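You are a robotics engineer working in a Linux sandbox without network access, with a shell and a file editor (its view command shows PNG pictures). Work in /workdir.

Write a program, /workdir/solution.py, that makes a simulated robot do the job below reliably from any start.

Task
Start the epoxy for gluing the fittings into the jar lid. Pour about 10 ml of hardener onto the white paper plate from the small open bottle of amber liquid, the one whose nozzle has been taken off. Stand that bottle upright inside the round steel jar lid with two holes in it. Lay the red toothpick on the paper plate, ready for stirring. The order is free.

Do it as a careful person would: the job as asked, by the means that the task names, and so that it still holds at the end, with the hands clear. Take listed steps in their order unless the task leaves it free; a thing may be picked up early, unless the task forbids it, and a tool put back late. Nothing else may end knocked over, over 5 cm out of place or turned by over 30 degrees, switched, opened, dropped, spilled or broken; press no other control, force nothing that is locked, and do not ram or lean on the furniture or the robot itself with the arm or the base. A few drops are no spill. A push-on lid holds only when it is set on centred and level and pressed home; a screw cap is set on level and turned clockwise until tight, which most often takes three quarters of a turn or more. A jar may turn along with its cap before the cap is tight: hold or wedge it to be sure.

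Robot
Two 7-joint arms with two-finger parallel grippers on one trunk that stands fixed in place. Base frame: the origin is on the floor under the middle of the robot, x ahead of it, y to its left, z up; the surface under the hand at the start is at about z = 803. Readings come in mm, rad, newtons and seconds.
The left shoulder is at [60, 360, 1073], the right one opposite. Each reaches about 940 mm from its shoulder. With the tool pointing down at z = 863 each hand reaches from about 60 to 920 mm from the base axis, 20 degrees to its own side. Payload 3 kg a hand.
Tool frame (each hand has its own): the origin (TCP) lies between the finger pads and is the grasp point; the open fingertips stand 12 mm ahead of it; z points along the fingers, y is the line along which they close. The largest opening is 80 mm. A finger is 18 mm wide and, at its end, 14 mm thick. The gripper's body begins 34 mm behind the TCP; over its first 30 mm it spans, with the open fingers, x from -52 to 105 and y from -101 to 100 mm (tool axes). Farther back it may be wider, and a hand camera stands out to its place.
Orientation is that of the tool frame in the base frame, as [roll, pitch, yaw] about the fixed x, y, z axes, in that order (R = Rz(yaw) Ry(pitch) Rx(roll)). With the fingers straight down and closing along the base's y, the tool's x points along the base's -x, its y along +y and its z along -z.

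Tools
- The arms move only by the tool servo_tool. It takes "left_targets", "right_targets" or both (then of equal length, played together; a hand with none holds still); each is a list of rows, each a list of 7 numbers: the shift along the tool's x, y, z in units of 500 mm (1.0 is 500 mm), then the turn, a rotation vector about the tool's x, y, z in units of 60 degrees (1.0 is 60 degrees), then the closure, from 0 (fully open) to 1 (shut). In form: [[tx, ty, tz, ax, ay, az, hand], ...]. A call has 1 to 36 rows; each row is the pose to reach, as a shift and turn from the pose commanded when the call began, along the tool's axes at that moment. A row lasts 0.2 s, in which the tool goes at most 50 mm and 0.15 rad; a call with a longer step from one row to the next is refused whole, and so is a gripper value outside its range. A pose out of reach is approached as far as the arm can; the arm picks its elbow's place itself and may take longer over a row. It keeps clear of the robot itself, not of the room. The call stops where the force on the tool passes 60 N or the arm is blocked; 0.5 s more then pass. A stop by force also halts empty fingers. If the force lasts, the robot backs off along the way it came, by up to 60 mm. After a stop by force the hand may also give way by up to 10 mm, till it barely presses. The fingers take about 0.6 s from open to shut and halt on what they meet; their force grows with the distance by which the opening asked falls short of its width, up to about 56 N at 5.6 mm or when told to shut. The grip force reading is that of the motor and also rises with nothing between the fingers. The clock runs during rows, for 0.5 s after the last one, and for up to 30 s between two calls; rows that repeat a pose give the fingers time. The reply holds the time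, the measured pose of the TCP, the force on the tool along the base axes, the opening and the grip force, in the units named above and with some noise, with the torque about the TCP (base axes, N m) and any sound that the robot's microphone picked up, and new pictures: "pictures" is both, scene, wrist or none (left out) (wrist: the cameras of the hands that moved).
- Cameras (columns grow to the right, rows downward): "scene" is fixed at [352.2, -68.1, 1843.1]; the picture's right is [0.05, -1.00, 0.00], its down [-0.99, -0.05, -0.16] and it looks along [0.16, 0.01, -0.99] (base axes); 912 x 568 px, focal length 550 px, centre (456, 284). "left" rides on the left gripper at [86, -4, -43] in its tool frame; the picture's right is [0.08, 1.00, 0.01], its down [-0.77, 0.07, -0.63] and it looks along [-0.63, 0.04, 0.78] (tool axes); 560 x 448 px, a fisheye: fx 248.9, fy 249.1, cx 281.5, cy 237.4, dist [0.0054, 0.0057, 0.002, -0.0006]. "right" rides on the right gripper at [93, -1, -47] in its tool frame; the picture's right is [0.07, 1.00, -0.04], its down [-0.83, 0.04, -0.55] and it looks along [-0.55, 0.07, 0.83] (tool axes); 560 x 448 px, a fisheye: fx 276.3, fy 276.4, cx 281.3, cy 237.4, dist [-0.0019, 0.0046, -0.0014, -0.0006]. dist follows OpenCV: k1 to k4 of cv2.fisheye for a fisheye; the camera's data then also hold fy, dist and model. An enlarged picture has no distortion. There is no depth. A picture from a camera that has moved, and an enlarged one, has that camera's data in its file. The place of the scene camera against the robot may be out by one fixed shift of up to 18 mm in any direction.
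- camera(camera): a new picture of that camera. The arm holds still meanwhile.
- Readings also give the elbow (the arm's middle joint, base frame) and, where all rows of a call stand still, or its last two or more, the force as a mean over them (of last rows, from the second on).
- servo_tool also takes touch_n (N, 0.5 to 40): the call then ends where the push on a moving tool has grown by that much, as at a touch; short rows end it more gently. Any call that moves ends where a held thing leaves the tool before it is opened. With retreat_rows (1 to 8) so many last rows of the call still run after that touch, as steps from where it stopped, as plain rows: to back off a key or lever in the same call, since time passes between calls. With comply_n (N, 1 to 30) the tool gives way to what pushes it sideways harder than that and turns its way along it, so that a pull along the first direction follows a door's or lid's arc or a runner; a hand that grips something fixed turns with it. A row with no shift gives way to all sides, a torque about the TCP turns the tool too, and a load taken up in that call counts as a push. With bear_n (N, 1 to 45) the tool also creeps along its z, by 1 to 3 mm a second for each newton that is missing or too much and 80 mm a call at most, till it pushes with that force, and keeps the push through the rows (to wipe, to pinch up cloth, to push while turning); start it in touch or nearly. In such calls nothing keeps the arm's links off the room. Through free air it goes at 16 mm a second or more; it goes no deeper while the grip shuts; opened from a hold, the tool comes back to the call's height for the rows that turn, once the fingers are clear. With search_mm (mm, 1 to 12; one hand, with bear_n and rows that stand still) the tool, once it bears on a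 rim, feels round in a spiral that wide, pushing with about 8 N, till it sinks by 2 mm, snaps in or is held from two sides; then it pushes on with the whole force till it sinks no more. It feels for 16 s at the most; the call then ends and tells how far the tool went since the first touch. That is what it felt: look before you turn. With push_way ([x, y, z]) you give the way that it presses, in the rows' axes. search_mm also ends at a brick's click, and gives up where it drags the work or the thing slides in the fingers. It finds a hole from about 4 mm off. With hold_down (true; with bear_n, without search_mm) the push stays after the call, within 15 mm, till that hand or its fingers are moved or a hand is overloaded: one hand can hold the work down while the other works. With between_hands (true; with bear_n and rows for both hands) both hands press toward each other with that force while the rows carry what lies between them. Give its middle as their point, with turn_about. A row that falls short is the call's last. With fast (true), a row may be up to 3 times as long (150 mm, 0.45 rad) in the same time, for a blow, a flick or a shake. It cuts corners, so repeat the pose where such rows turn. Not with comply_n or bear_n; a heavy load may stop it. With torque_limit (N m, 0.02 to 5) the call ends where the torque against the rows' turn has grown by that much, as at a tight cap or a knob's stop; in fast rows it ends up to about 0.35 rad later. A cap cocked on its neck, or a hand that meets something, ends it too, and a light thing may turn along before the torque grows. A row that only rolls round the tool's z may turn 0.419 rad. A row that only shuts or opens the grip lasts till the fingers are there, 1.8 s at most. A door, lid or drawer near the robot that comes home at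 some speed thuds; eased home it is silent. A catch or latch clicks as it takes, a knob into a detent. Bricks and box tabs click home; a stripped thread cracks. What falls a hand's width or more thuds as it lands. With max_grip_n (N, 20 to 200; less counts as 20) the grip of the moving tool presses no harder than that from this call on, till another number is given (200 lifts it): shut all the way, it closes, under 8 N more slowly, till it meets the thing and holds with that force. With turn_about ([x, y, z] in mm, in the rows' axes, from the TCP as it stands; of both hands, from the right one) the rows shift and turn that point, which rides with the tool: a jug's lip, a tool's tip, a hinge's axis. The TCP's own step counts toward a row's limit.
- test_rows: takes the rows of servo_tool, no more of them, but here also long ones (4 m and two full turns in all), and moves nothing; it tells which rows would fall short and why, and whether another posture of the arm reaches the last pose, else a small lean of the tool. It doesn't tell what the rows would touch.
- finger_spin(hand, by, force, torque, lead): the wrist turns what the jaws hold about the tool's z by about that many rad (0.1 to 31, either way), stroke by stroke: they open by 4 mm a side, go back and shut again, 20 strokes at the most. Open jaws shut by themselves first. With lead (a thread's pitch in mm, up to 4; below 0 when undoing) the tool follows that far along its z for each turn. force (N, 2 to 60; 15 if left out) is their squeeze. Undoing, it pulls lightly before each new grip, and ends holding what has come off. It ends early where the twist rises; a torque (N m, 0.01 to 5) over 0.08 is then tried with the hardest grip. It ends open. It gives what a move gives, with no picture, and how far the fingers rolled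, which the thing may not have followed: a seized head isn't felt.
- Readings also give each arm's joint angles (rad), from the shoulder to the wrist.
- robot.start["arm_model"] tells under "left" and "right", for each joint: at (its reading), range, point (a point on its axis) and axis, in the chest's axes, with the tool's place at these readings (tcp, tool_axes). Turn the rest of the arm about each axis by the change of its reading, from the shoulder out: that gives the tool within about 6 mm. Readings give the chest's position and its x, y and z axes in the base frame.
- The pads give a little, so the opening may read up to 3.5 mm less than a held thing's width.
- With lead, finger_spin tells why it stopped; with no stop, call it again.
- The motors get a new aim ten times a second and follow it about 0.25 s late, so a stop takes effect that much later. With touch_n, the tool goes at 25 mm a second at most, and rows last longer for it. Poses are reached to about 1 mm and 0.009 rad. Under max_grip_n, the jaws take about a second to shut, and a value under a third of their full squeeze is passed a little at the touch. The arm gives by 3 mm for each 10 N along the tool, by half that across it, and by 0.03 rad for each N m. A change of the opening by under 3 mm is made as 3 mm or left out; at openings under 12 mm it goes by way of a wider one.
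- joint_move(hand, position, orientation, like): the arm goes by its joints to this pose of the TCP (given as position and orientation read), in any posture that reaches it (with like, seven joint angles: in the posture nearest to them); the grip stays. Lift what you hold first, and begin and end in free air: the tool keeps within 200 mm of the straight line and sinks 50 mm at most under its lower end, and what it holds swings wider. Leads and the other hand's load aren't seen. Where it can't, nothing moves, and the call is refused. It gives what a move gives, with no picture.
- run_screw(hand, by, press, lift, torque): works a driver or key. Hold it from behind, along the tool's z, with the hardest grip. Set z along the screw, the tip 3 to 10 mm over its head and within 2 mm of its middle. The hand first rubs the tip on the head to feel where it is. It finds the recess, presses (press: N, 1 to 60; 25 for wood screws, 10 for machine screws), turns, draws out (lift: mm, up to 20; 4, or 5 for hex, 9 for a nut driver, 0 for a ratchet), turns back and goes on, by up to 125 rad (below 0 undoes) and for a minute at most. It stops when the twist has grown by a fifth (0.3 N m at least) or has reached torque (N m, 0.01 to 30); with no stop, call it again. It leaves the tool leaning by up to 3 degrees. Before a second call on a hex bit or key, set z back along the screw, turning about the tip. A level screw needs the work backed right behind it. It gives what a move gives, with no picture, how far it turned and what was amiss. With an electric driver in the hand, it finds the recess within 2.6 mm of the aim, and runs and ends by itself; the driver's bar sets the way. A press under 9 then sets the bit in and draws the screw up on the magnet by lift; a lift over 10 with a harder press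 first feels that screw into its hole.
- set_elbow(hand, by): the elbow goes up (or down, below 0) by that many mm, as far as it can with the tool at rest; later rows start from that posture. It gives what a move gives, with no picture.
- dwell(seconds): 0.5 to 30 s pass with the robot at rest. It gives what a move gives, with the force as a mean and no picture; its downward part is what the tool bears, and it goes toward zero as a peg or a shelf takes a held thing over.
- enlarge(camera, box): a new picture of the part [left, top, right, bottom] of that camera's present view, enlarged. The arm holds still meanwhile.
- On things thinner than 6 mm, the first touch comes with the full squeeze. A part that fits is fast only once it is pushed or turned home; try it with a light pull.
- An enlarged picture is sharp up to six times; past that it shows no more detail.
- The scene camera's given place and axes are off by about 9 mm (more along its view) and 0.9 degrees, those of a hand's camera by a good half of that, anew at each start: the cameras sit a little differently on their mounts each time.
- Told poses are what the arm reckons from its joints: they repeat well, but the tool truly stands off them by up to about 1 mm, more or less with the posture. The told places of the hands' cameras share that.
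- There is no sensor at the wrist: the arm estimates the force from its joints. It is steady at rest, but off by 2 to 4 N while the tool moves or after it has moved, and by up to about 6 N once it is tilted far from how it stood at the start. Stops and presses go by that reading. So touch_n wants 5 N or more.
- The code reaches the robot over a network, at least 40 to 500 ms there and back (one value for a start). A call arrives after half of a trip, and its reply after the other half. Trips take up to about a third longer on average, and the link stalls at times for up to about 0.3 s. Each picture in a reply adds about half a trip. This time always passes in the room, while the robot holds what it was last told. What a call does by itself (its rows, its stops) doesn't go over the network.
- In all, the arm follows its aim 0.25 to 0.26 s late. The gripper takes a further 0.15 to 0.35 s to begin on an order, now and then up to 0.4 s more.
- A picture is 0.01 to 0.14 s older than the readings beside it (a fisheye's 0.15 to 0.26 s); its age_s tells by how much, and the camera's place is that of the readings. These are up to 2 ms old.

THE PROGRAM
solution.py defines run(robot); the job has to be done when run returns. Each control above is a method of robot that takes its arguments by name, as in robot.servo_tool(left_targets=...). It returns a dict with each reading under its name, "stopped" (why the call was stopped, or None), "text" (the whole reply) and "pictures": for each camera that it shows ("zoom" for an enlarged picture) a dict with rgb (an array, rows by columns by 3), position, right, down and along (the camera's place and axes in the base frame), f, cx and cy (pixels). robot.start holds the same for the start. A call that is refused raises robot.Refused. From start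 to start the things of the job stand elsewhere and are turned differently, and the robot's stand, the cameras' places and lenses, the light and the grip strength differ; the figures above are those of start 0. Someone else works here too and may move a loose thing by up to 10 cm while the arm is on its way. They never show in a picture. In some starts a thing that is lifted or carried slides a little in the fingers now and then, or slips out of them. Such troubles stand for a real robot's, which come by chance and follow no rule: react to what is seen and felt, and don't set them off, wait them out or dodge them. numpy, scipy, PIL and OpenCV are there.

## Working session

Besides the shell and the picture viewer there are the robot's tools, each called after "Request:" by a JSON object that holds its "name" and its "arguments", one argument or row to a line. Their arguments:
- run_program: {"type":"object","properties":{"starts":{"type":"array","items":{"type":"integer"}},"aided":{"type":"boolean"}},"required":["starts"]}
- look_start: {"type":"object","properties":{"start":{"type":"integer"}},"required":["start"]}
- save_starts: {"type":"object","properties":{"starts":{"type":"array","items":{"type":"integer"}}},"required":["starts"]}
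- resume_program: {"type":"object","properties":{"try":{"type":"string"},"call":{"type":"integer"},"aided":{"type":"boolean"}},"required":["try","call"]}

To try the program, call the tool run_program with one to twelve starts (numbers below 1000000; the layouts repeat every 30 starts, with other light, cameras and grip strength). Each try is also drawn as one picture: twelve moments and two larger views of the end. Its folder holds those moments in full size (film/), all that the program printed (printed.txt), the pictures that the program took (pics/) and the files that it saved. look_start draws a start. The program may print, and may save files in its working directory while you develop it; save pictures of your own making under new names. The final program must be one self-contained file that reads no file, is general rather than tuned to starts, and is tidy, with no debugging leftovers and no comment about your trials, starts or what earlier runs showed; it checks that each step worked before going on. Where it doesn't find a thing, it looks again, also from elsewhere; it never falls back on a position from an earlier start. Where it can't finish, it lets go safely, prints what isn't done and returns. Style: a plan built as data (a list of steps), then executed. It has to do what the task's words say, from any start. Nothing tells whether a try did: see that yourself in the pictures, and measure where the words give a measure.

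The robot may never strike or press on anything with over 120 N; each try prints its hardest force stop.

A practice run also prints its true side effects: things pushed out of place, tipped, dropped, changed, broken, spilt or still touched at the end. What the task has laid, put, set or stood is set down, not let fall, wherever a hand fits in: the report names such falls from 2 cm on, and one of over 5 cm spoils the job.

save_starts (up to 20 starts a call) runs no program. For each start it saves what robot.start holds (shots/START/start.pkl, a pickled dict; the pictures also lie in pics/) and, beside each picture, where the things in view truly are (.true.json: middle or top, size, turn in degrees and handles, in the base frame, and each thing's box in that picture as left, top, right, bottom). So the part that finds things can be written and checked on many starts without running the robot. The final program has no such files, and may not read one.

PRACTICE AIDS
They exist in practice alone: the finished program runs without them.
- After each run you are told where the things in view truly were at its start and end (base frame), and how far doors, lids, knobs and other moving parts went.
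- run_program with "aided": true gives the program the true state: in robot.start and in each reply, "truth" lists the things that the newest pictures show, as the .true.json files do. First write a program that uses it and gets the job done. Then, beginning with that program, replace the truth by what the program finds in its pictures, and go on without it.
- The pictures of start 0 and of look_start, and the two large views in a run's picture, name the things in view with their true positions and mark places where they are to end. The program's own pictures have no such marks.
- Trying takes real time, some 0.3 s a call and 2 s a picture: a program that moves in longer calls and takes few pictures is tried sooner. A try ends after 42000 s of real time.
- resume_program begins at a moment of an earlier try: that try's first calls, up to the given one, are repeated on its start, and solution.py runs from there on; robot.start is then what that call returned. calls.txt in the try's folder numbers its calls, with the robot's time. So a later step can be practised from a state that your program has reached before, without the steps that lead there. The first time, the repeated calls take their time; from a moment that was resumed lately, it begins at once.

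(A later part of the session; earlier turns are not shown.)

```bash
cd /workdir && wc -l src/*.py && cat src/a_head.py src/b_view.py src/c_find.py
```

```text
   66 src/a_head.py
  149 src/b_view.py
  227 src/c_find.py
  130 src/d_arms.py
  373 src/e_job.py
  945 total
"""Pour 10 ml of hardener on the paper plate, stand the bottle in the jar lid, lay the red toothpick on the plate.

Lengths are in mm and angles in degrees unless a name says otherwise. Places are in the robot's base frame.
"""
from dataclasses import dataclass, replace
from itertools import combinations, product
from typing import Callable, NamedTuple

import cv2
import numpy as np
from scipy import ndimage
from scipy.optimize import least_squares
from scipy.spatial.transform import Rotation

HANDS = ("left", "right")
SIDE = {"left": 1, "right": -1}
UP = np.array([0.0, 0.0, 1.0])
ROUGH_BENCH_Z = 800.0
WORK_MIDDLE, WORK_HALF = np.array([600.0, -70.0]), np.array([340.0, 630.0])

PLATE_RADIUS, PLATE_HEIGHT, PLATE_FLOOR = 125.5, 18.5, 1.0
LID_RADIUS, LID_HEIGHT = 76.5, 29.0
BOTTLE_RADIUS, BOTTLE_HEIGHT, MOUTH_RADIUS = 22.5, 116.0, 11.3
TOOTHPICK_LENGTH = 66.0

DOSE_ML, ENOUGH_ML = 10.0, 8.0
FRESH_DEPTH, PUDDLE_DEPTH = 3.7, 2.9
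DRY_TILT = 60.0

OPEN, FINGERTIP = 80.0, 12.0
GRIP_HEIGHT, GRIP_PITCH, GRIP_NEWTONS = 73.0, 30.0, 30.0
CARRY_HEIGHT, TRAVEL_HEIGHT, LIP_HEIGHT = 60.0, 210.0, 40.0
SIDE_REACH, DOWN_REACH = 850.0, 790.0


class Failed(Exception):
    """A step could not be done."""


def direction(angle):
    """Level unit vector, or an array of them, at an angle from the base's x."""
    angle = np.radians(angle)
    return np.stack([np.cos(angle), np.sin(angle)], -1)


def bearing(vector):
    return float(np.degrees(np.arctan2(vector[1], vector[0])))


def length(vectors):
    return np.linalg.norm(vectors, axis=-1)


def at_height(xy, z):
    xy = np.asarray(xy, float)
    return np.concatenate([xy, np.broadcast_to(z, xy.shape[:-1])[..., None]], -1)


def blur(image, sigma):
    return cv2.GaussianBlur(image.astype(np.float32), (0, 0), sigma)


def fits_bottle(opening):
    return abs(opening - 2 * BOTTLE_RADIUS + 2) < 6


# ---------------------------------------------------------------- pictures

class Grid:
    """A level raster of places: rows run along the base's x, columns along its y."""

    def __init__(self, middle, half, step):
        self.middle, self.half, self.step = np.asarray(middle[:2], float), half, step
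        self.corner = self.middle - half
        self.shape = tuple((2 * np.broadcast_to(half, 2) / step).astype(int) + 1)
        self.places = self.place(np.moveaxis(np.indices(self.shape), 0, -1))

    def place(self, index):
        return self.corner + self.step * np.asarray(index, float)

    def read(self, image, places):
        return ndimage.map_coordinates(image, np.moveaxis(places - self.corner, -1, 0) / self.step, order=1)

    def peak(self, score):
        index = np.unravel_index(np.argmax(score), score.shape)
        return self.place(index), float(score[index])


class View:
    """A picture with its camera's geometry. `error` is that camera's mounting error: a shift and a turn."""

    def __init__(self, camera, picture, error=np.zeros(6), hand=None):
        self.camera, self.picture, self.hand = camera, picture, hand
        self.rgb = np.asarray(picture["rgb"], np.float32)
        self.focal = np.array([picture["f"], picture.get("fy", picture["f"])], float)
        self.centre = np.array([picture["cx"], picture["cy"]], float)
        self.dist = picture["dist"] if picture.get("model") == "fisheye" else None
        self.told_origin = np.array(picture["position"], float)
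        self.told_axes = np.column_stack([picture[name] for name in ("right", "down", "along")])
        self.correct(error)

    def correct(self, error):
        self.origin = self.told_origin + self.told_axes @ error[:3]
        self.axes = self.told_axes @ Rotation.from_rotvec(error[3:], degrees=True).as_matrix()

    def project(self, points):
        local = (points - self.origin) @ self.axes
        if self.dist is None:
            scale = 1 / np.maximum(local[..., 2], 1e-3)
        else:
            radius = length(local[..., :2]) + 1e-9
            angle = np.minimum(np.arctan2(radius, local[..., 2]), 1.5)
            scale = angle * np.polyval([*self.dist[::-1], 1], angle ** 2) / radius
        return self.centre + self.focal * local[..., :2] * scale[..., None]

    def shows(self, points):
        """Which points lie inside the picture and aren't behind the camera's own gripper or the bottle in it."""
        pixels = self.project(points)
        size = np.array(self.rgb.shape[1::-1])
        seen = np.all((pixels >= 1) & (pixels <= size - 2), -1)
        if self.dist is not None:
            seen &= length(pixels - self.centre) < size[0] / 2
        if self.hand is not None:
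            tcp, axes, opening = self.hand
            eye, rays = (self.origin - tcp) @ axes, (points - self.origin) @ axes
            for face in (-11, 0, 11, 24):
                hit = eye + rays * ((face - eye[0]) / np.minimum(rays[..., :1], -1e-6))
                across, ahead = np.abs(hit[..., 1]) - opening / 2, hit[..., 2]
                hidden = ahead < -30 if face > 11 else (ahead < 16) & (across > -5) & (across < 26 - 0.5 * ahead)
                if face == 0 and fits_bottle(opening):
                    hidden |= (ahead < 34) & (across < 5)
                seen &= ~hidden
        return seen

    def sample(self, points, image=None):
        """Colours, or the values of a derived image, at a two-dimensional array of points."""
        pixels = self.project(points).astype(np.float32)
        return cv2.remap(self.rgb if image is None else image, pixels[..., 0], pixels[..., 1],
                         cv2.INTER_LINEAR, borderMode=cv2.BORDER_REPLICATE)

    def from_above(self, grid, z):
        """The picture laid on the level plane at z, and where that is valid."""
        points = at_height(grid.places, z)
        return self.sample(points), self.shows(points)

    def on_plane(self, local_rays, z):
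        rays = local_rays @ self.axes.T
        return self.origin[:2] + rays[:, :2] * (z - self.origin[2]) / rays[:, 2:]

    def pixel_size(self, points):
        """About how many mm of the bench one pixel covers at these points."""
        rays = points - self.origin
        return length(rays) ** 1.5 / np.sqrt(np.abs(rays[..., 2]) + 1) / self.focal[0]


def match_grain(views, z, reach):
    """Pairs of rays from two views to the same patch of wood grain."""
    grid, half = Grid(WORK_MIDDLE, WORK_HALF, 2.0), 14
    span = int(reach / grid.step)
    grains, usable = [], []
    for view in views:
        rgb, seen = view.from_above(grid, z)
        light = np.log(rgb[..., :2].sum(-1) + 30)
        grains.append(np.clip(blur(light, 0.8) - blur(light, 5), -0.15, 0.15))
        wood = (rgb[..., 2] < 0.9 * rgb[..., :2].mean(-1)) & (rgb[..., 0] > 45)
        seen &= wood & (view.pixel_size(at_height(grid.places, z)) < 3.2)
        usable.append(ndimage.uniform_filter(seen.astype(float), 2 * half + 7) > 0.97)
    edge = half + span
    spots = [(i, j) for i in range(edge, grid.shape[0] - edge, half) for j in range(edge, grid.shape[1] - edge, half)]
    matches = []
    for a, b in combinations(range(len(views)), 2):
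        pairs = []
        for i, j in spots:
            if not (usable[a][i, j] and usable[b][i, j]):
                continue
            fit = cv2.matchTemplate(grains[b][i - edge:i + edge + 1, j - edge:j + edge + 1],
                                    grains[a][i - half:i + half + 1, j - half:j + half + 1], cv2.TM_CCOEFF_NORMED)
            u, v = np.unravel_index(np.argmax(fit), fit.shape)
            if fit[u, v] > 0.7 and 0 < u < 2 * span and 0 < v < 2 * span:
                fine = [(line[0] - line[2]) / (2 * (line[0] - 2 * line[1] + line[2]) - 1e-9)
                        for line in (fit[u - 1:u + 2, v], fit[u, v - 1:v + 2])]
                pairs.append([(i, j), (i + u - span + fine[0], j + v - span + fine[1])])
        if pairs:
            points = at_height(grid.place(pairs), z)
            matches.append([(views[k], (points[:, n] - views[k].origin) @ views[k].axes) for n, k in enumerate((a, b))])
    return matches


def calibrate(views):
    """The bench's height and each camera's mounting error that make the views agree, or None if they don't."""
    cameras = sorted({view.camera for view in views})
    spread = np.concatenate([[15, 15, 20, 1, 1, 1] if name == "scene" else [4, 4, 8, 0.5, 0.5, 0.5] for name in cameras])

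    def apply(guess):
        errors = dict(zip(cameras, guess[1:].reshape(-1, 6)))
        for view in views:
            view.correct(errors[view.camera])
        return errors

    def misfit(guess, matches):
        apply(guess)
        gaps = [a.on_plane(rays_a, guess[0]) - b.on_plane(rays_b, guess[0]) for (a, rays_a), (b, rays_b) in matches]
        return np.concatenate([np.concatenate(gaps).ravel(), 0.5 * guess[1:] / spread])

    guess = np.concatenate([[ROUGH_BENCH_Z], np.zeros(len(spread))])
    apply(guess)
    for reach, loss in ((40, "soft_l1"), (8, "cauchy")):
        matches = match_grain(views, guess[0], reach)
        if sum(len(rays) for (_, rays), _ in matches) < 100:
            return None
        fit = least_squares(misfit, guess, args=(matches,), loss=loss, x_scale=np.concatenate([[5], spread]))
        guess, errors = fit.x, apply(fit.x)
    return (float(guess[0]), errors) if np.median(np.abs(fit.fun)) < 1.0 else None


# ---------------------------------------------------------------- finding things

def greyness(rgb):
    """Near 1 on white, grey and steel, about half that on wood and amber."""
    return np.minimum((rgb[..., 2] + 12) / (rgb[..., :2].mean(-1) + 12), 1.05)


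def redness(rgb):
    return np.log((rgb[..., 0] + 12) / (rgb[..., 1] + 12))


def whiteness(rgb):
    """Higher on white paper than on wood or on anything darker."""
    return greyness(rgb) + 0.25 * np.log(rgb.mean(-1) + 30)


def pooled(scores, weights, doubt=0.3):
    """The weighted mean over views, lowered where little is seen."""
    weights = np.array(weights, float)
    return (np.array(scores) * weights).sum(0) / (weights.sum(0) + doubt)


def fit_ring(views, shade, middle, radius, z, reach):
    """Middle and radius of the level ring inside which `shade` is higher, and the share of it that is seen."""
    spokes = direction(np.arange(0, 360, 3))
    offsets = np.arange(-reach - 4, reach + 4, 0.5)
    edges, spoke_of = [], []
    for view in views:
        points = at_height(middle + spokes[:, None] * (radius + offsets)[:, None], z)
        fall = -ndimage.gaussian_filter1d(shade(view.sample(points)), 2.5, axis=1, order=1)[:, 8:-8]
        good = np.flatnonzero(view.shows(points).all(1) & (fall.max(1) > 0.012))
        edges.append(points[good, fall[good].argmax(1) + 8, :2])
        spoke_of.append(good)
    edges, spoke_of = np.concatenate(edges), np.concatenate(spoke_of)
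    if len(edges) < 20:
        return middle, radius, 0.0
    fit = least_squares(lambda ring: np.append(length(edges - ring[:2]) - ring[2], 0.5 * (ring[2] - radius)),
                        [*middle, radius], loss="cauchy", f_scale=1.5)
    return fit.x[:2], fit.x[2], len(set(spoke_of[np.abs(fit.fun[:-1]) < 2])) / len(spokes)


def find_rings(views, shade, grid, radius, z):
    """Middles of the round things whose rim has about this radius and height, the clearest first."""
    wide = Grid(grid.middle, grid.half + radius + 12, 3.0)
    offsets = Grid((0, 0), 3 * round(radius * 0.37), 3.0).places
    ring = np.exp(-0.5 * ((length(offsets) - radius) / 2.5) ** 2)
    inward = -offsets / (length(offsets)[..., None] + 1e-6) * ring[..., None]
    scores, weights = [], []
    for view in views:
        rgb, seen = view.from_above(wide, z)
        seen = ndimage.binary_erosion(seen, iterations=2)
        slope = np.stack(np.gradient(blur(shade(rgb), 1.3)), -1)
        slope *= (seen / (length(slope) + 0.02))[..., None]
        share = cv2.filter2D(seen.astype(np.float32), -1, ring / ring.sum(), borderType=cv2.BORDER_CONSTANT)
        votes = sum(cv2.filter2D(slope[..., k], -1, inward[..., k], borderType=cv2.BORDER_CONSTANT) for k in (0, 1))
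        scores.append(votes / ring.sum() / (share + 0.01))
        weights.append(share)
    score = pooled(scores, weights)
    score[np.any(np.abs(wide.places - grid.middle) > grid.half, -1)] = 0
    found = []
    for _ in range(4):
        rough, strength = wide.peak(score)
        score[length(wide.places - rough) < radius / 2] = 0
        middle, size, _ = fit_ring(views, shade, rough, radius, z, 10)
        middle, size, share = fit_ring(views, shade, middle, size, z, 4)
        if DBG: print('  ring',radius,rough,round(strength,2),middle,round(size,1),round(share,2))
        if strength > 0.2 and share > 0.4 and abs(size / radius - 1) < 0.08:
            found.append(middle)
    return found


def find_plate(views, grid, bench):
    for middle in find_rings(views, whiteness, grid, PLATE_RADIUS, bench + PLATE_HEIGHT):
        return middle
    return None


def hole_contrast(views, middle, bench):
    """How clearly the wood shows through the lid's two holes, one in its middle and one half way to the wall."""
    grid = Grid(middle, 58, 1.0)
    radius = length(grid.places - middle)
    dips, weights = [], []
    for view in views:
        rgb, seen = view.from_above(grid, bench + 1)
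        grey = blur(greyness(rgb), 2)
        dips.append(cv2.morphologyEx(grey, cv2.MORPH_BLACKHAT, np.ones((21, 21))))
        weights.append(seen / view.pixel_size(at_height(middle, bench)) ** 2)
    dip = pooled(dips, weights, doubt=0.02)
    return min(dip[radius < 10].max(), dip[(radius > 32) & (radius < 50)].max())


def find_lid(views, grid, bench):
    for middle in find_rings(views, greyness, grid, LID_RADIUS, bench + LID_HEIGHT):
        if DBG: print('  holes',hole_contrast(views, middle, bench))
        if hole_contrast(views, middle, bench) > 0.1:
            return middle
    return None


def round_bottle(view, middles, floor, angles, radius, height):
    """Points round upright bottles at these middles; angle 0 faces the camera."""
    toward = view.origin[:2] - middles
    facing = np.degrees(np.arctan2(toward[..., 1], toward[..., 0]))
    return [at_height(middles + radius * direction(facing + angle), floor + height) for angle in angles]


def side_view_weight(view, points):
    """How well a view shows the upright sides of things at these points."""
    rays = view.origin - points
    slant = np.clip(length(rays[..., :2]) / length(rays) / 0.35 - 0.5, 0, 1)
    return view.shows(points) * slant * (view.pixel_size(points) < 3.5)


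def bottle_signs(view, grid, floor):
    """Signs of the hardener at each place: dull liquid over a brown band, not a red one, over a pale label."""
    grey, red = greyness(view.rgb), redness(view.rgb)

    def values(image, height):
        return np.array([view.sample(points, image)
                         for points in round_bottle(view, grid.places, floor, (-55, -20, 20, 55), BOTTLE_RADIUS, height)])

    band, browner = values(grey, 49), values(red, 49) - values(red, 37)
    signs = [values(grey, height) - band for height in (20, 37, 60)] + [1.5 * browner, 0.5 - browner]
    return np.clip(signs, -0.3, 0.2).mean(1) / 0.2


def band_sharpness(view, grid, floor):
    """How well the two edges of the brown band fit a bottle at each place."""
    brown = redness(view.rgb) - greyness(view.rgb)
    total = np.zeros(grid.shape)
    for height, sign in ((56.5, -1), (52.5, 1), (45, 1), (41, -1)):
        for points in round_bottle(view, grid.places, floor, range(-80, 81, 10), BOTTLE_RADIUS, height):
            total += sign * view.sample(points, brown)
    return total


def find_bottle(views, grid, bench):
    """Middle of the upright hardener bottle."""
    weights = [side_view_weight(view, at_height(grid.places, bench + 50))[None] for view in views]
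    rough, strength = grid.peak(pooled([bottle_signs(view, grid, bench) for view in views], weights, 0.1).min(0))
    if strength < 0.4:
        return None
    near = Grid(rough, 8, 0.5)
    seeing = [view for view in views if view.shows(at_height(rough, bench + 50))]
    return near.peak(blur(sum(band_sharpness(view, near, bench) for view in seeing), 2))[0]


def red_lines(views, grid, z):
    """How much redder each place is than its close surroundings, leaving out the edges of broad red things."""
    lines, weights = [], []
    for view in views:
        rgb, seen = view.from_above(grid, z)
        red = blur(redness(rgb), 0.7)
        ground = cv2.morphologyEx(blur(red, 1), cv2.MORPH_OPEN, np.ones((11, 11)))
        lines.append(red - cv2.dilate(ground, np.ones((13, 13))))
        weights.append(seen / np.maximum(view.pixel_size(at_height(grid.places, z)), 0.5) ** 3)
    return pooled(lines, weights, doubt=0.02)


def find_toothpick(views, grid, floor):
    """Middle and direction of the thin red line of a toothpick's length, as x, y and an angle."""
    grid = Grid(grid.middle, grid.half + 40, 1.0)
    red = red_lines(views, grid, floor + 1)
    along, across = np.meshgrid(np.arange(-55.0, 56), np.arange(-9.0, 10), indexing="ij")
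    labels, _ = ndimage.label(ndimage.binary_dilation(red > 0.06, iterations=2))
    best, best_strength = None, 0.07
    for index, box in enumerate(ndimage.find_objects(labels), 1):
        part = (labels[box] == index) * red[box]
        if not 40 < np.hypot(*part.shape) < 110:
            continue
        body = grid.places[box][part > 0.5 * np.percentile(part[part > 0.06], 90)]
        angle = bearing(np.linalg.svd(body - body.mean(0), full_matrices=False)[2][0])
        ends = np.percentile((body - body.mean(0)) @ direction(angle), (0.5, 99.5))
        middle = body.mean(0) + ends.mean() * direction(angle)
        strip = grid.read(red, middle + along[..., None] * direction(angle) + across[..., None] * direction(angle + 90))
        line = np.percentile(strip[np.abs(along[:, 0]) < 27, 8:11].max(1), 30)
        strength = line - np.percentile(np.abs(strip[(np.abs(across) > 4) | (np.abs(along) > 41)]), 90)
        if DBG and strength>0.02: print('  pick',middle,round(strength,2),np.ptp(ends).round())
        if strength > best_strength and 0.7 < np.ptp(ends) / TOOTHPICK_LENGTH < 1.15:
            best, best_strength = np.append(middle, angle), strength
    return best


def free_room(views, grid, bench):
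    """For each place, how far the bare wood of the bench reaches all round it."""
    woods, weights = [], []
    for view in views:
        rgb, seen = view.from_above(grid, bench)
        grey, red = greyness(rgb), redness(rgb)
        woods.append((np.abs(grey - np.percentile(grey[seen], 25)) < 0.15)
                     & (np.abs(red - np.percentile(red[seen], 70)) < 0.12))
        weights.append(seen)
    return grid.step * ndimage.distance_transform_edt(np.pad(pooled(woods, weights, 0.01) > 0.6, 1))[1:-1, 1:-1]


def mouth_redness(view, middle, floor):
    """How much redder than the bottle's wall the view down its mouth is."""
    radii = np.array([1, 2, 3, MOUTH_RADIUS])[:, None, None]
    red = redness(view.sample(at_height(middle + radii * direction(np.arange(0, 360, 15)), floor + BOTTLE_HEIGHT)))
    return np.median(red[:-1]) - np.median(red[-1])


def pinched_redness(view):
    """How clearly a red line sticks out from the shut fingertips toward the camera."""
    tcp, axes, _ = view.hand
    patch = at_height(Grid((18, 0), np.array([6, 7]), 0.5).places, FINGERTIP - 1)
    red = blur(redness(view.sample(tcp + patch @ axes.T)), 1)
    return np.percentile(red.max(1) - np.median(red, 1), 70)


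def wet_places(view, plate, bench):
    """The places on the plate that amber liquid covers, one for each square mm."""
    grid = Grid(plate, 95, 1.0)
    rgb, seen = view.from_above(grid, bench + PLATE_FLOOR + PUDDLE_DEPTH / 2)
    seen &= length(grid.places - plate) < 95
    if not seen.any():
        return np.empty((0, 2))
    grey = blur(greyness(rgb), 0.7)
    paper = np.percentile(grey[seen], 70)
    wet = seen & (grey < 0.8 * paper)
    if wet.any():
        wet = seen & (grey < (paper + np.median(grey[wet])) / 2)
    wet = ndimage.binary_fill_holes(ndimage.binary_closing(wet, iterations=2))
    return grid.places[ndimage.binary_opening(wet, iterations=2)]


DBG=0
```

```bash
cd /workdir && cat src/d_arms.py && cat dev/build.sh dev/mk.sh dev/tracing.py dev/x_dry.py dev/rv.py
```

```text
# ---------------------------------------------------------------- moving

@dataclass(frozen=True, eq=False)
class Pose:
    """A place of the TCP with the jaws level; the fingers point along `heading`, lowered by `pitch`."""
    position: np.ndarray
    heading: float
    pitch: float

    @property
    def axes(self):
        ahead = at_height(direction(self.heading), 0.0)
        cos, sin = direction(self.pitch)
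        x, z = ahead * sin + UP * cos, ahead * cos - UP * sin
        return np.column_stack([x, np.cross(z, x), z])

    def shifted(self, up=0.0, back=0.0):
        return replace(self, position=self.position + at_height(-back * direction(self.heading), up))

    def at_level(self, z):
        return self.shifted(up=z - self.position[2])

    def toward(self, other, share):
        return Pose(self.position + share * (other.position - self.position),
                    self.heading + share * (other.heading - self.heading),
                    self.pitch + share * (other.pitch - self.pitch))


def stepped(start, poses, step, turn):
    """The way through the poses in steps of at most this shift and turn."""
    way = []
    for goal in poses:
        count = int(np.ceil(max(length(goal.position - start.position) / step,
                                np.hypot(goal.heading - start.heading, goal.pitch - start.pitch) / turn, 1)))
        way += [start.toward(goal, (i + 1) / count) for i in range(count)]
        start = goal
    return way


class Arms:
    """The robot's controls in terms of poses in the base frame."""
    MOST_ROWS = 36

    def __init__(self, robot):
        self.robot = robot
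        self.readings = dict(robot.start)
        self.headings = {hand: -SIDE[hand] * 120.0 for hand in HANDS}
        self.openings = dict.fromkeys(HANDS, OPEN)
        self.camera_errors = {}

    def frame(self, hand):
        return (np.array(self.readings[f"{hand}_position"], float),
                Rotation.from_euler("xyz", self.readings[f"{hand}_orientation"]).as_matrix())

    def pose(self, hand):
        position, axes = self.frame(hand)
        heading = (bearing(axes[:, 1]) + 270 - self.headings[hand]) % 360 - 180 + self.headings[hand]
        return Pose(position, heading, bearing([axes[2, 0], -axes[2, 2]]))

    def width(self, hand):
        return self.readings[f"{hand}_gripper_width"]

    def views(self, reply):
        return [View(camera, picture, self.camera_errors.get(camera, np.zeros(6)),
                     (*self.frame(camera), self.width(camera)) if camera in HANDS else None)
                for camera, picture in reply["pictures"].items()]

    def rows(self, hand, poses, start=None):
        position, axes = self.frame(hand) if start is None else (start.position, start.axes)
        return [[*((pose.position - position) @ axes / 500).tolist(),
                 *(Rotation.from_matrix(axes.T @ pose.axes).as_rotvec(degrees=True) / 60).tolist(),
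                 1 - self.openings[hand] / OPEN] for pose in poses]

    def servo(self, rows, **options):
        reply = self.robot.servo_tool(**{f"{hand}_targets": rows[hand] for hand in rows}, **options)
        self.readings.update(reply)
        return reply

    def move_all(self, routes, step=35.0, turn=7.5, **options):
        """Take each hand through its poses, the hands together."""
        ways = {hand: stepped(self.pose(hand), poses, step, turn) for hand, poses in routes.items()}
        count = max(map(len, ways.values()))
        for first in range(0, count, self.MOST_ROWS):
            parts = {hand: [way[min(i, len(way) - 1)] for i in range(first, min(first + self.MOST_ROWS, count))]
                     for hand, way in ways.items()}
            reply = self.servo({hand: self.rows(hand, part) for hand, part in parts.items()},
                               **(options if first + self.MOST_ROWS >= count else {}))
            self.headings.update({hand: part[len(part) // 2].heading for hand, part in parts.items()})
            if reply["stopped"]:
                raise Failed(f"the move was stopped: {reply['stopped']}")
            for hand, part in parts.items():
                position, axes = self.frame(hand)
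                if length(position - part[-1].position) > 6 or np.abs(axes - part[-1].axes).max() > 0.06:
                    raise Failed(f"the {hand} hand fell short of its aim")
        return reply

    def move(self, hand, *poses, **options):
        return self.move_all({hand: poses}, **options)

    def look_from(self, hand, *poses, **options):
        """Go through the poses, come to rest and take the hand's picture."""
        return self.views(self.move(hand, *poses, poses[-1], poses[-1], pictures="wrist", **options))

    def nudge(self, hand, start, goal):
        """Change the hand's pose by the small difference between two poses and take its picture."""
        reply = self.servo({hand: self.rows(hand, [goal], start)}, pictures="wrist")
        if reply["stopped"]:
            raise Failed(f"the move was stopped: {reply['stopped']}")
        return self.views(reply)

    def reaches(self, hand, *poses):
        rows = self.rows(hand, stepped(self.pose(hand), poses, 150, 30))
        try:
            return "fall short" not in self.robot.test_rows(**{f"{hand}_targets": rows})["text"]
        except self.robot.Refused:
            return False

    def grip(self, hand, opening):
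        self.openings[hand] = opening
        self.servo({hand: [[0.0] * 6 + [1 - opening / OPEN]] * 3}, max_grip_n=GRIP_NEWTONS)
        return self.width(hand)

    def touch_down(self, hand, depth):
        """Sink slowly until the hand or its load bears on something."""
        start = self.pose(hand)
        way = stepped(start, [start.shifted(up=-depth)], max(1.2, depth / (self.MOST_ROWS - 1)), 1)
        if not self.servo({hand: self.rows(hand, way)}, touch_n=6)["stopped"]:
            raise Failed("nothing was felt under the hand")


#!/bin/bash
cd /workdir; cat src/*.py > dev/sol.py
#!/bin/bash
cd /workdir; bash dev/build.sh; cat dev/sol.py dev/tracing.py "$@" > solution.py; python3 -m pyflakes solution.py 2>/dev/null | head; python3 -c "import ast;ast.parse(open('solution.py').read())"


# ======== dev tracing
import pickle as _pk, time as _t
_LOG=open('log.txt','a',buffering=1); _T0=_t.time()
np.set_printoptions(precision=1,suppress=True,linewidth=200)
def log(*a): print(*a,file=_LOG)
class _Spy:
    def __init__(s,r): s._r=r; s.start=r.start; s.Refused=r.Refused; s.n=0; s.last=dict(r.start)
    def __getattr__(s,name):
        def f(**k):
            s.n+=1
            try: r=getattr(s._r,name)(**k)
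            except s.Refused as e: log(s.n,name,'REFUSED',e); raise
            s.last.update(r); L=s.last
            hs=[h for h in HANDS if h+'_targets' in k]
            log('   #%d %s t=%.1f (%.0f)'%(s.n,name,L['clock'],_t.time()-_T0),*[f"{h[0]}x{len(k[h+'_targets'])} {L[h+'_position']} F{L[h+'_ft_force']} w{L[h+'_gripper_width']} g{L[h+'_grasp_force']} q{L[h+'_joint angles']}" for h in hs],r['stopped'] or '',
                *[f'| {x} {v}' for x,v in r.items() if not(x.startswith(('left_','right_','chest')) or 'joints allow' in x or x in('clock','text','stopped','pictures','truth'))])
            if r.get('pictures'): _pk.dump({'pics':r['pictures'],'state':{x:v for x,v in L.items() if x not in('pictures','arm_model')},'truth':r.get('truth'),'job':_state()},open(f'd{s.n:03d}_{_STEP[-1]}.pkl','wb'))
            return r
        return f
_STEP=['']; _JOB=[]
def _state():
    if not _JOB: return None
    j=_JOB[0]; return {**{k:v for k,v in j.__dict__.items() if k not in('arms','grid','room')},'arms':{k:v for k,v in j.arms.__dict__.items() if k not in('robot','readings')}}
def _wrap(name):
    f=getattr(Job,name)
    def g(job,*a,**k):
        _JOB[:]=[job]; _STEP.append(name); log(name,*[x for x in a if isinstance(x,(str,float,np.ndarray))])
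        try: r=f(job,*a,**k)
        except Exception as e: log(name,'FAILED',repr(e)); raise
        finally: _STEP.pop()
        log('=',name,'' if r is None or isinstance(r,list) else r,*([job.bench,job.places,job.undone()] if name=='survey' else []),*(['ml %.2f'%job.poured_ml] if name in('measure_puddle','trickle') else []))
        return r
    g.__name__=name; setattr(Job,name,g)
for _n in('survey','find','take_bottle','stand_bottle','pass_bottle','stand_in_lid','pour','measure_puddle','trickle','take_toothpick','check_toothpick','pass_toothpick','lay_toothpick','lay_on_plate','let_go'):
    if hasattr(Job,_n): _wrap(_n)
_run=run
def run(robot): _run(_Spy(robot))

# ======== dev: no liquid poured
def trickle(job,hand,pouring): job.fake=True
_mp=Job.measure_puddle
def measure_puddle(job,hand,poses):
    r=_mp(job,hand,poses)
    if getattr(job,'fake',0): job.poured_ml=10
    return r
Job.trickle=trickle; Job.measure_puddle=measure_puddle
import sys,pickle,glob,os; sys.path.insert(0,'dev')
import sol; from sol import *
from mont import mont
np.set_printoptions(precision=1,suppress=True,linewidth=200)
sol.log=print
def load(f):
    d=pickle.load(open(f,'rb')); st=d['state']; j=d['job']
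    V=[View(c,p,j['arms']['camera_errors'].get(c,np.zeros(6)),(np.array(st[c+'_position']),Rotation.from_euler('xyz',st[c+'_orientation']).as_matrix(),st[c+'_gripper_width']) if c in HANDS else None) for c,p in d['pics'].items()]
    return V,j,st
def files(run,pat=''): return sorted(glob.glob(f'runs/{run}/d*{pat}*.pkl'))
def top(v,g,z):
    rgb,seen=v.from_above(g,z); return (rgb*(0.5+0.5*seen[...,None]))[::-1,::-1,::-1].astype(np.uint8).copy()
```

```bash
cd /workdir && cat src/e_job.py
```

```text
# ---------------------------------------------------------------- postures

SURVEY = [
    {"left": Pose(np.array([560.0, 260, 1090]), -100, 52), "right": Pose(np.array([540.0, -360, 1090]), 100, 52)},
    {"left": Pose(np.array([640.0, 130, 1060]), -165, 55), "right": Pose(np.array([660.0, -200, 1060]), 165, 55)},
    {"left": Pose(np.array([520.0, 440, 1050]), -80, 25), "right": Pose(np.array([520.0, -500, 1050]), 80, 25)},
]
ASIDE = {hand: Pose(np.array([480.0, 560 * side, 1100]), -90 * side, 55) for hand, side in SIDE.items()}


def from_shoulder(hand, place):
    return np.asarray(place)[..., :2] - (60, 360 * SIDE[hand])


def stretch(hand, place):
    return length(from_shoulder(hand, place))


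def inward(hand, place, turn):
    """The heading that is turned from the line from the shoulder to a place toward the other arm's side."""
    return bearing(from_shoulder(hand, place)) - SIDE[hand] * turn


def drawn_in(hand, pose):
    """The pose, brought toward the shoulder if it is farther out than a raised hand reaches."""
    arm = from_shoulder(hand, pose.position)
    return replace(pose, position=pose.position + at_height(arm * min(730 / length(arm) - 1, 0), 0.0))


def side_heading(hand, place):
    """The heading that keeps the wrist well inside its limits when the hand holds the bottle upright at a place."""
    return inward(hand, place, np.interp(stretch(hand, place), (350, 500, 875), (125, 100, 27)))


def bottle_pose(hand, place, floor):
    """The grip on the upright bottle."""
    return Pose(at_height(place, floor + GRIP_HEIGHT), side_heading(hand, place), GRIP_PITCH)


def pinch_pose(hand, toothpick, floor):
    """Fingers straight down, their tips on the floor at either side of the toothpick."""
    turn = (SIDE[hand] * (bearing(from_shoulder(hand, toothpick)) - toothpick[2]) - 85) % 180 + 85
    return Pose(at_height(toothpick[:2], floor + FINGERTIP), inward(hand, toothpick, turn), 90)


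class Pouring(NamedTuple):
    """Over which spot a hand holds the bottle's lip, and with which heading it pours."""
    hand: str
    spot: np.ndarray
    bench: float
    heading: float

    def pose(self, tilt):
        """The grip on the bottle that leans forward by `tilt`, all of it clear of the plate."""
        upright = bottle_pose(self.hand, self.spot, 0)
        lip = at_height(MOUTH_RADIUS * direction(upright.heading), BOTTLE_HEIGHT - GRIP_HEIGHT) @ upright.axes
        pose = Pose(at_height(self.spot, self.bench + LIP_HEIGHT + BOTTLE_HEIGHT * max(direction(tilt)[0], 0)),
                    np.interp(tilt, (0, DRY_TILT), (upright.heading, self.heading)), upright.pitch + tilt)
        return replace(pose, position=pose.position - pose.axes @ lip)

    def sweep(self, first, last):
        return [self.pose(tilt) for tilt in np.linspace(first, last, int(abs(last - first) / 7) + 2)[1:]]


# ---------------------------------------------------------------- the job

FINDERS = {"plate": find_plate, "lid": find_lid, "bottle": find_bottle, "toothpick": find_toothpick}


class Job:
    """What is known of the bench, and the steps that work on it."""

    def __init__(self, robot):
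        self.arms = Arms(robot)
        self.grid = Grid(WORK_MIDDLE, WORK_HALF, 3.0)
        self.bench = self.room = None
        self.places = dict.fromkeys(FINDERS)
        self.holding = dict.fromkeys(HANDS)
        self.poured_ml = 0.0

    # -------- looking

    def find_again(self, name, views):
        """Look for a thing as far round its last place as someone may have moved it."""
        place = self.places[name]
        return None if place is None else FINDERS[name](views, Grid(place, 115, 2.0), self.bench)

    def survey(self):
        """Look over the bench from all round, calibrate the cameras on it and find the things."""
        views = []
        for poses in SURVEY:
            views += self.arms.views(self.arms.move_all({hand: [poses[hand]] * 3 for hand in HANDS}, pictures="wrist"))
        views += self.arms.views(self.arms.robot.camera(camera="scene"))
        if self.bench is None:
            calibration = calibrate(views)
            if calibration is None:
                raise Failed("the cameras don't agree on the bench")
            self.bench, self.arms.camera_errors = calibration
        self.room = free_room(views, self.grid, self.bench)
        for name, find in FINDERS.items():
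            place = self.find_again(name, views)
            self.places[name] = find(views, self.grid, self.bench) if place is None else place

    def follow(self, hand, name, route_to):
        """Look at a thing from close by until it is seen where the hand went to look. Gives its place and the view."""
        for _ in range(4):
            expected = self.places[name]
            route = route_to(expected)
            for poses in (route, [drawn_in(hand, route[-1].shifted(up=70, back=40))]):
                views = self.arms.look_from(hand, *poses)
                found = self.find_again(name, views)
                if found is not None:
                    break
            else:
                break
            self.places[name] = found
            if length(found[:2] - expected[:2]) < 10:
                return found, views[0]
        raise Failed(f"the {name} is not where it was")

    def lies_in(self, name, holder, radius):
        thing, holder = self.places[name], self.places[holder]
        return thing is not None and holder is not None and length(thing[:2] - holder) < radius

    def undone(self):
        parts = {"pour": self.poured_ml >= ENOUGH_ML,
                 "stand": self.lies_in("bottle", "lid", LID_RADIUS - BOTTLE_RADIUS),
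                 "lay": self.lies_in("toothpick", "plate", PLATE_RADIUS - TOOTHPICK_LENGTH / 2)}
        return [part for part, done in parts.items() if not done]

    # -------- ways

    def raised(self, hand, pose):
        return drawn_in(hand, pose.at_level(max(self.bench + TRAVEL_HEIGHT, pose.position[2])))

    def over(self, hand, goal):
        """A way to a pose that passes over everything on the bench."""
        return [self.raised(hand, self.arms.pose(hand)), self.raised(hand, goal), goal]

    def carry(self, hand, goal):
        """A straight way to a pose for the upright bottle, on which the wrist stays at ease."""
        middle = self.arms.pose(hand).toward(goal, 0.5)
        return [replace(middle, heading=side_heading(hand, middle.position), pitch=goal.pitch), goal]

    def make_way(self, hand):
        other = HANDS[1 - HANDS.index(hand)]
        self.arms.move(other, ASIDE[other])

    # -------- the bottle

    def take_bottle(self, hand):
        def route_to(place):
            return self.over(hand, bottle_pose(hand, place, self.bench).shifted(up=15, back=105))

        self.make_way(hand)
        self.arms.openings[hand] = OPEN
        place, _ = self.follow(hand, "bottle", route_to)
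        grasp = bottle_pose(hand, place, self.bench)
        view, = self.arms.look_from(hand, grasp.shifted(up=8, back=60), grasp, step=15)
        log('mouth', mouth_redness(view, place, self.bench))  #DEV
        if mouth_redness(view, place, self.bench) < 0.15:
            self.arms.move(hand, grasp.shifted(up=15, back=80))
            raise Failed("no amber liquid shows between the fingers")
        self.holding[hand] = "bottle"
        if fits_bottle(self.arms.grip(hand, 0)):
            self.arms.move(hand, grasp.shifted(up=CARRY_HEIGHT), step=12)
        if not fits_bottle(self.arms.width(hand)):
            raise Failed("the bottle is not in the fingers")

    def carry_to(self, hand, name, short):
        """Carry the upright bottle to a little short of a thing, from where the hand's camera sees all of it."""
        def route_to(place):
            return self.carry(hand, bottle_pose(hand, place, self.bench + CARRY_HEIGHT).shifted(back=short))

        return self.follow(hand, name, route_to)[0]

    def stand_bottle(self, hand, place):
        pose = bottle_pose(hand, place, self.bench)
        self.arms.move(hand, *self.carry(hand, pose.shifted(up=CARRY_HEIGHT)), pose.shifted(up=20), step=20)
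        self.arms.touch_down(hand, 34)
        self.arms.grip(hand, OPEN)
        self.holding[hand], self.places["bottle"] = None, place
        away = self.arms.pose(hand).shifted(up=25, back=70)
        self.arms.move(hand, away, self.raised(hand, away), step=20)

    def stand_in_lid(self, hand):
        self.stand_bottle(hand, self.carry_to(hand, "lid", 110))

    # -------- pouring

    def pour(self, hand):
        for _ in range(4):
            pouring = self.plan_pouring(hand, self.carry_to(hand, "plate", 140))
            if self.measure_puddle(hand, pouring.sweep(0, DRY_TILT)) and self.poured_ml < ENOUGH_ML:
                self.trickle(hand, pouring)
                self.measure_puddle(hand, [pouring.pose(DRY_TILT)])
            self.arms.move(hand, *pouring.sweep(DRY_TILT, 20))
            if self.poured_ml >= ENOUGH_ML:
                return
        raise Failed("too little is on the plate")

    def plan_pouring(self, hand, plate):
        """Pour toward the near side of the plate, with a heading at which the arm can lean the bottle all the way."""
        arm = from_shoulder(hand, plate)
        for offset, turn in product((np.clip(length(arm) - 760, 25, 45), 55, 70), (100, 90, 120)):
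            spot = plate - offset * arm / length(arm)
            pouring = Pouring(hand, spot, self.bench, inward(hand, spot, turn))
            if self.arms.reaches(hand, *pouring.sweep(0, 100)):
                return pouring
        raise Failed(f"the {hand} hand can't pour on the plate")

    def measure_puddle(self, hand, poses):
        """Measure the puddle from the last of the poses; false if the plate has left its place."""
        views = self.arms.look_from(hand, *poses)
        plate, _, share = fit_ring(views, whiteness, self.places["plate"], PLATE_RADIUS, self.bench + PLATE_HEIGHT, 12)
        log('ring', plate, _, share)  #DEV
        if share < 0.25 or length(plate - self.places["plate"]) > 12:
            return False
        self.poured_ml = len(wet_places(views[0], plate, self.bench)) * PUDDLE_DEPTH / 1000
        return True

    def trickle(self, hand, pouring):
        """Lean the bottle for a thin, steady stream and right it when the puddle is about to hold the dose."""
        tilt, before, history = 78.0, self.poured_ml, []
        self.arms.move(hand, *pouring.sweep(DRY_TILT, tilt))
        pose, change = pouring.pose(tilt), 1.5
        for count in range(80):
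            tilt += change
            last, pose = pose, pouring.pose(tilt).shifted(up=2.0 * (count % 2))
            view, = self.arms.nudge(hand, last, pose)
            wet = wet_places(view, self.places["plate"], self.bench) - pouring.spot
            across = wet[wet @ direction(pouring.heading) > -10] @ direction(pouring.heading + 90)
            width = np.ptp(across) + 1 if len(across) else 0.0
            self.poured_ml = np.pi / 4 * width ** 2 * FRESH_DEPTH / 1000
            history = history[-2:] + [(self.arms.readings["clock"], self.poured_ml)]
            seconds, gain = np.subtract(history[-1], history[0])
            flow = max(gain, 0) / max(seconds, 1)
            log("tilt %.1f w %.1f ml %.2f flow %.2f t %.1f"%(tilt,width,self.poured_ml,flow,history[-1][0]))  #DEV
            if self.poured_ml + flow * (0.8 + seconds / 2) > DOSE_ML or tilt > 110:
                break
            change = 1.5 if self.poured_ml < before + 0.3 else np.clip(0.9 - flow, -0.5, 0.7)
        self.arms.move(hand, *pouring.sweep(tilt, DRY_TILT))

    # -------- the toothpick

    def take_toothpick(self, hand):
        def route_to(place):
            return self.over(hand, pinch_pose(hand, place, self.bench).shifted(up=60))

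        self.make_way(hand)
        self.arms.openings[hand] = 22
        place, _ = self.follow(hand, "toothpick", route_to)
        heading = self.arms.pose(hand).heading
        pinch = replace(pinch_pose(hand, place, self.bench), heading=heading + (place[2] - heading + 90) % 180 - 90)
        self.arms.move(hand, pinch.shifted(up=30), pinch.shifted(up=6), step=15)
        self.arms.touch_down(hand, 18)
        self.arms.grip(hand, 0)
        self.holding[hand] = "toothpick"
        self.check_pinch(self.arms.look_from(hand, pinch.shifted(up=CARRY_HEIGHT), step=12)[0])

    def check_pinch(self, view):
        log('held', pinched_redness(view))  #DEV
        if pinched_redness(view) < 0.2:
            self.holding[view.camera] = None
            raise Failed("the toothpick is not in the fingers")

    def lay_toothpick(self, hand, place, floor):
        pose = pinch_pose(hand, place, floor)
        above = pose.shifted(up=CARRY_HEIGHT)
        self.arms.move(hand, drawn_in(hand, above.shifted(up=40)), above, pose.shifted(up=8), step=20)
        self.arms.touch_down(hand, 20)
        self.arms.grip(hand, 14)
        self.holding[hand], self.places["toothpick"] = None, place
        self.arms.move(hand, above, self.raised(hand, above))

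    def lay_on_plate(self, hand):
        """Lay the toothpick on the flat of the plate, where the fingers stay out of the puddle."""
        def route_to(plate):
            return self.over(hand, drawn_in(hand, Pose(at_height(plate, self.bench + 140), inward(hand, plate, 120), 90)))

        plate, view = self.follow(hand, "plate", route_to)
        self.check_pinch(view)
        wet = wet_places(view, plate, self.bench)
        wet = wet[::7] if len(wet) else plate[None]
        grid = Grid(plate, 54, 3.0)
        clearance = length(grid.places[..., None, :] - wet).min(-1)
        off_middle = length(grid.places - plate)
        spot, _ = grid.peak(np.minimum(clearance, 34) - 0.05 * off_middle - 10 * np.maximum(off_middle - 54, 0)
                            - 0.5 * np.maximum(stretch(hand, grid.places) - DOWN_REACH + 15, 0))
        self.lay_toothpick(hand, np.append(spot, bearing(spot - wet.mean(0)) + 90), self.bench + PLATE_FLOOR)

    # -------- setting down on the bench

    def set_down(self, hand, cost):
        """Set what the hand holds on the bare piece of bench at which the cost is least."""
        spot, _ = self.grid.peak(20 * np.minimum(self.room, 60) - cost)
        if self.holding[hand] == "bottle":
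            self.stand_bottle(hand, spot)
        else:
            self.lay_toothpick(hand, np.append(spot, 0.0), self.bench)

    def pass_on(self, hand):
        """Leave what the hand holds where the other one reaches it."""
        self.set_down(hand, np.maximum(*(stretch(arm, self.grid.places) for arm in HANDS)))

    def let_go(self):
        """Set down what the hands still hold, and raise them."""
        for hand in HANDS:
            here = self.arms.pose(hand)
            if self.holding[hand] == "toothpick" or self.holding[hand] and self.arms.width(hand) > MOUTH_RADIUS:
                self.set_down(hand, length(self.grid.places - here.position[:2])
                              + 2 * np.abs(stretch(hand, self.grid.places) - 550))
            elif self.bench is not None:
                self.arms.grip(hand, OPEN)
                self.holding[hand] = None
                self.arms.move(hand, self.raised(hand, here))


# ---------------------------------------------------------------- the plan

class Step(NamedTuple):
    action: Callable
    arguments: tuple = ()


def with_hands(errands):
    """Steps for (action, place, reach) errands with one thing, the first of which takes it.

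    The hands are chosen to be in reach, to change seldom and to stretch little.
    """
    def cost(hands):
        over = np.array([stretch(hand, place) - reach for hand, (_, place, reach) in zip(hands, errands)])
        return 100 * over.clip(0).sum() + 500 * sum(a != b for a, b in zip(hands, hands[1:])) + over.max()

    hands, steps = min(product(HANDS, repeat=len(errands)), key=cost), []
    for (action, _, _), hand, last_hand in zip(errands, hands, hands[:1] + hands):
        if hand != last_hand:
            steps += [Step(Job.pass_on, (last_hand,)), Step(errands[0][0], (hand,))]
        steps.append(Step(action, (hand,)))
    return steps


def make_plan(job):
    """The steps for what is still to do with the things that were found, ending with a look at the result."""
    undone, plan = job.undone(), []
    plate, lid, bottle, toothpick = (job.places[name] for name in ("plate", "lid", "bottle", "toothpick"))
    if {"pour", "stand"} & set(undone) and all(place is not None for place in (plate, lid, bottle)):
        pour = [(Job.pour, plate, DOWN_REACH + 25)] if "pour" in undone else []
        plan += with_hands([(Job.take_bottle, bottle, SIDE_REACH), *pour, (Job.stand_in_lid, lid, SIDE_REACH)])
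    if "lay" in undone and plate is not None and toothpick is not None and (plan or "pour" not in undone):
        plan += with_hands([(Job.take_toothpick, toothpick, DOWN_REACH), (Job.lay_on_plate, plate, DOWN_REACH + 40)])
    return plan + [Step(Job.survey)]


def execute(job, plan):
    """Carry out the steps until one fails."""
    for action, arguments in plan:
        try:
            action(job, *arguments)
        except (Failed, job.arms.robot.Refused) as trouble:
            print(f"{action.__name__} failed: {trouble}")
            return False
    return True


def run(robot):
    job = Job(robot)
    for _ in range(4):
        if not execute(job, make_plan(job)):
            execute(job, [Step(Job.let_go), Step(Job.survey)])
        if not job.undone():
            return
    print("Not done:", ", ".join(job.undone()))
```

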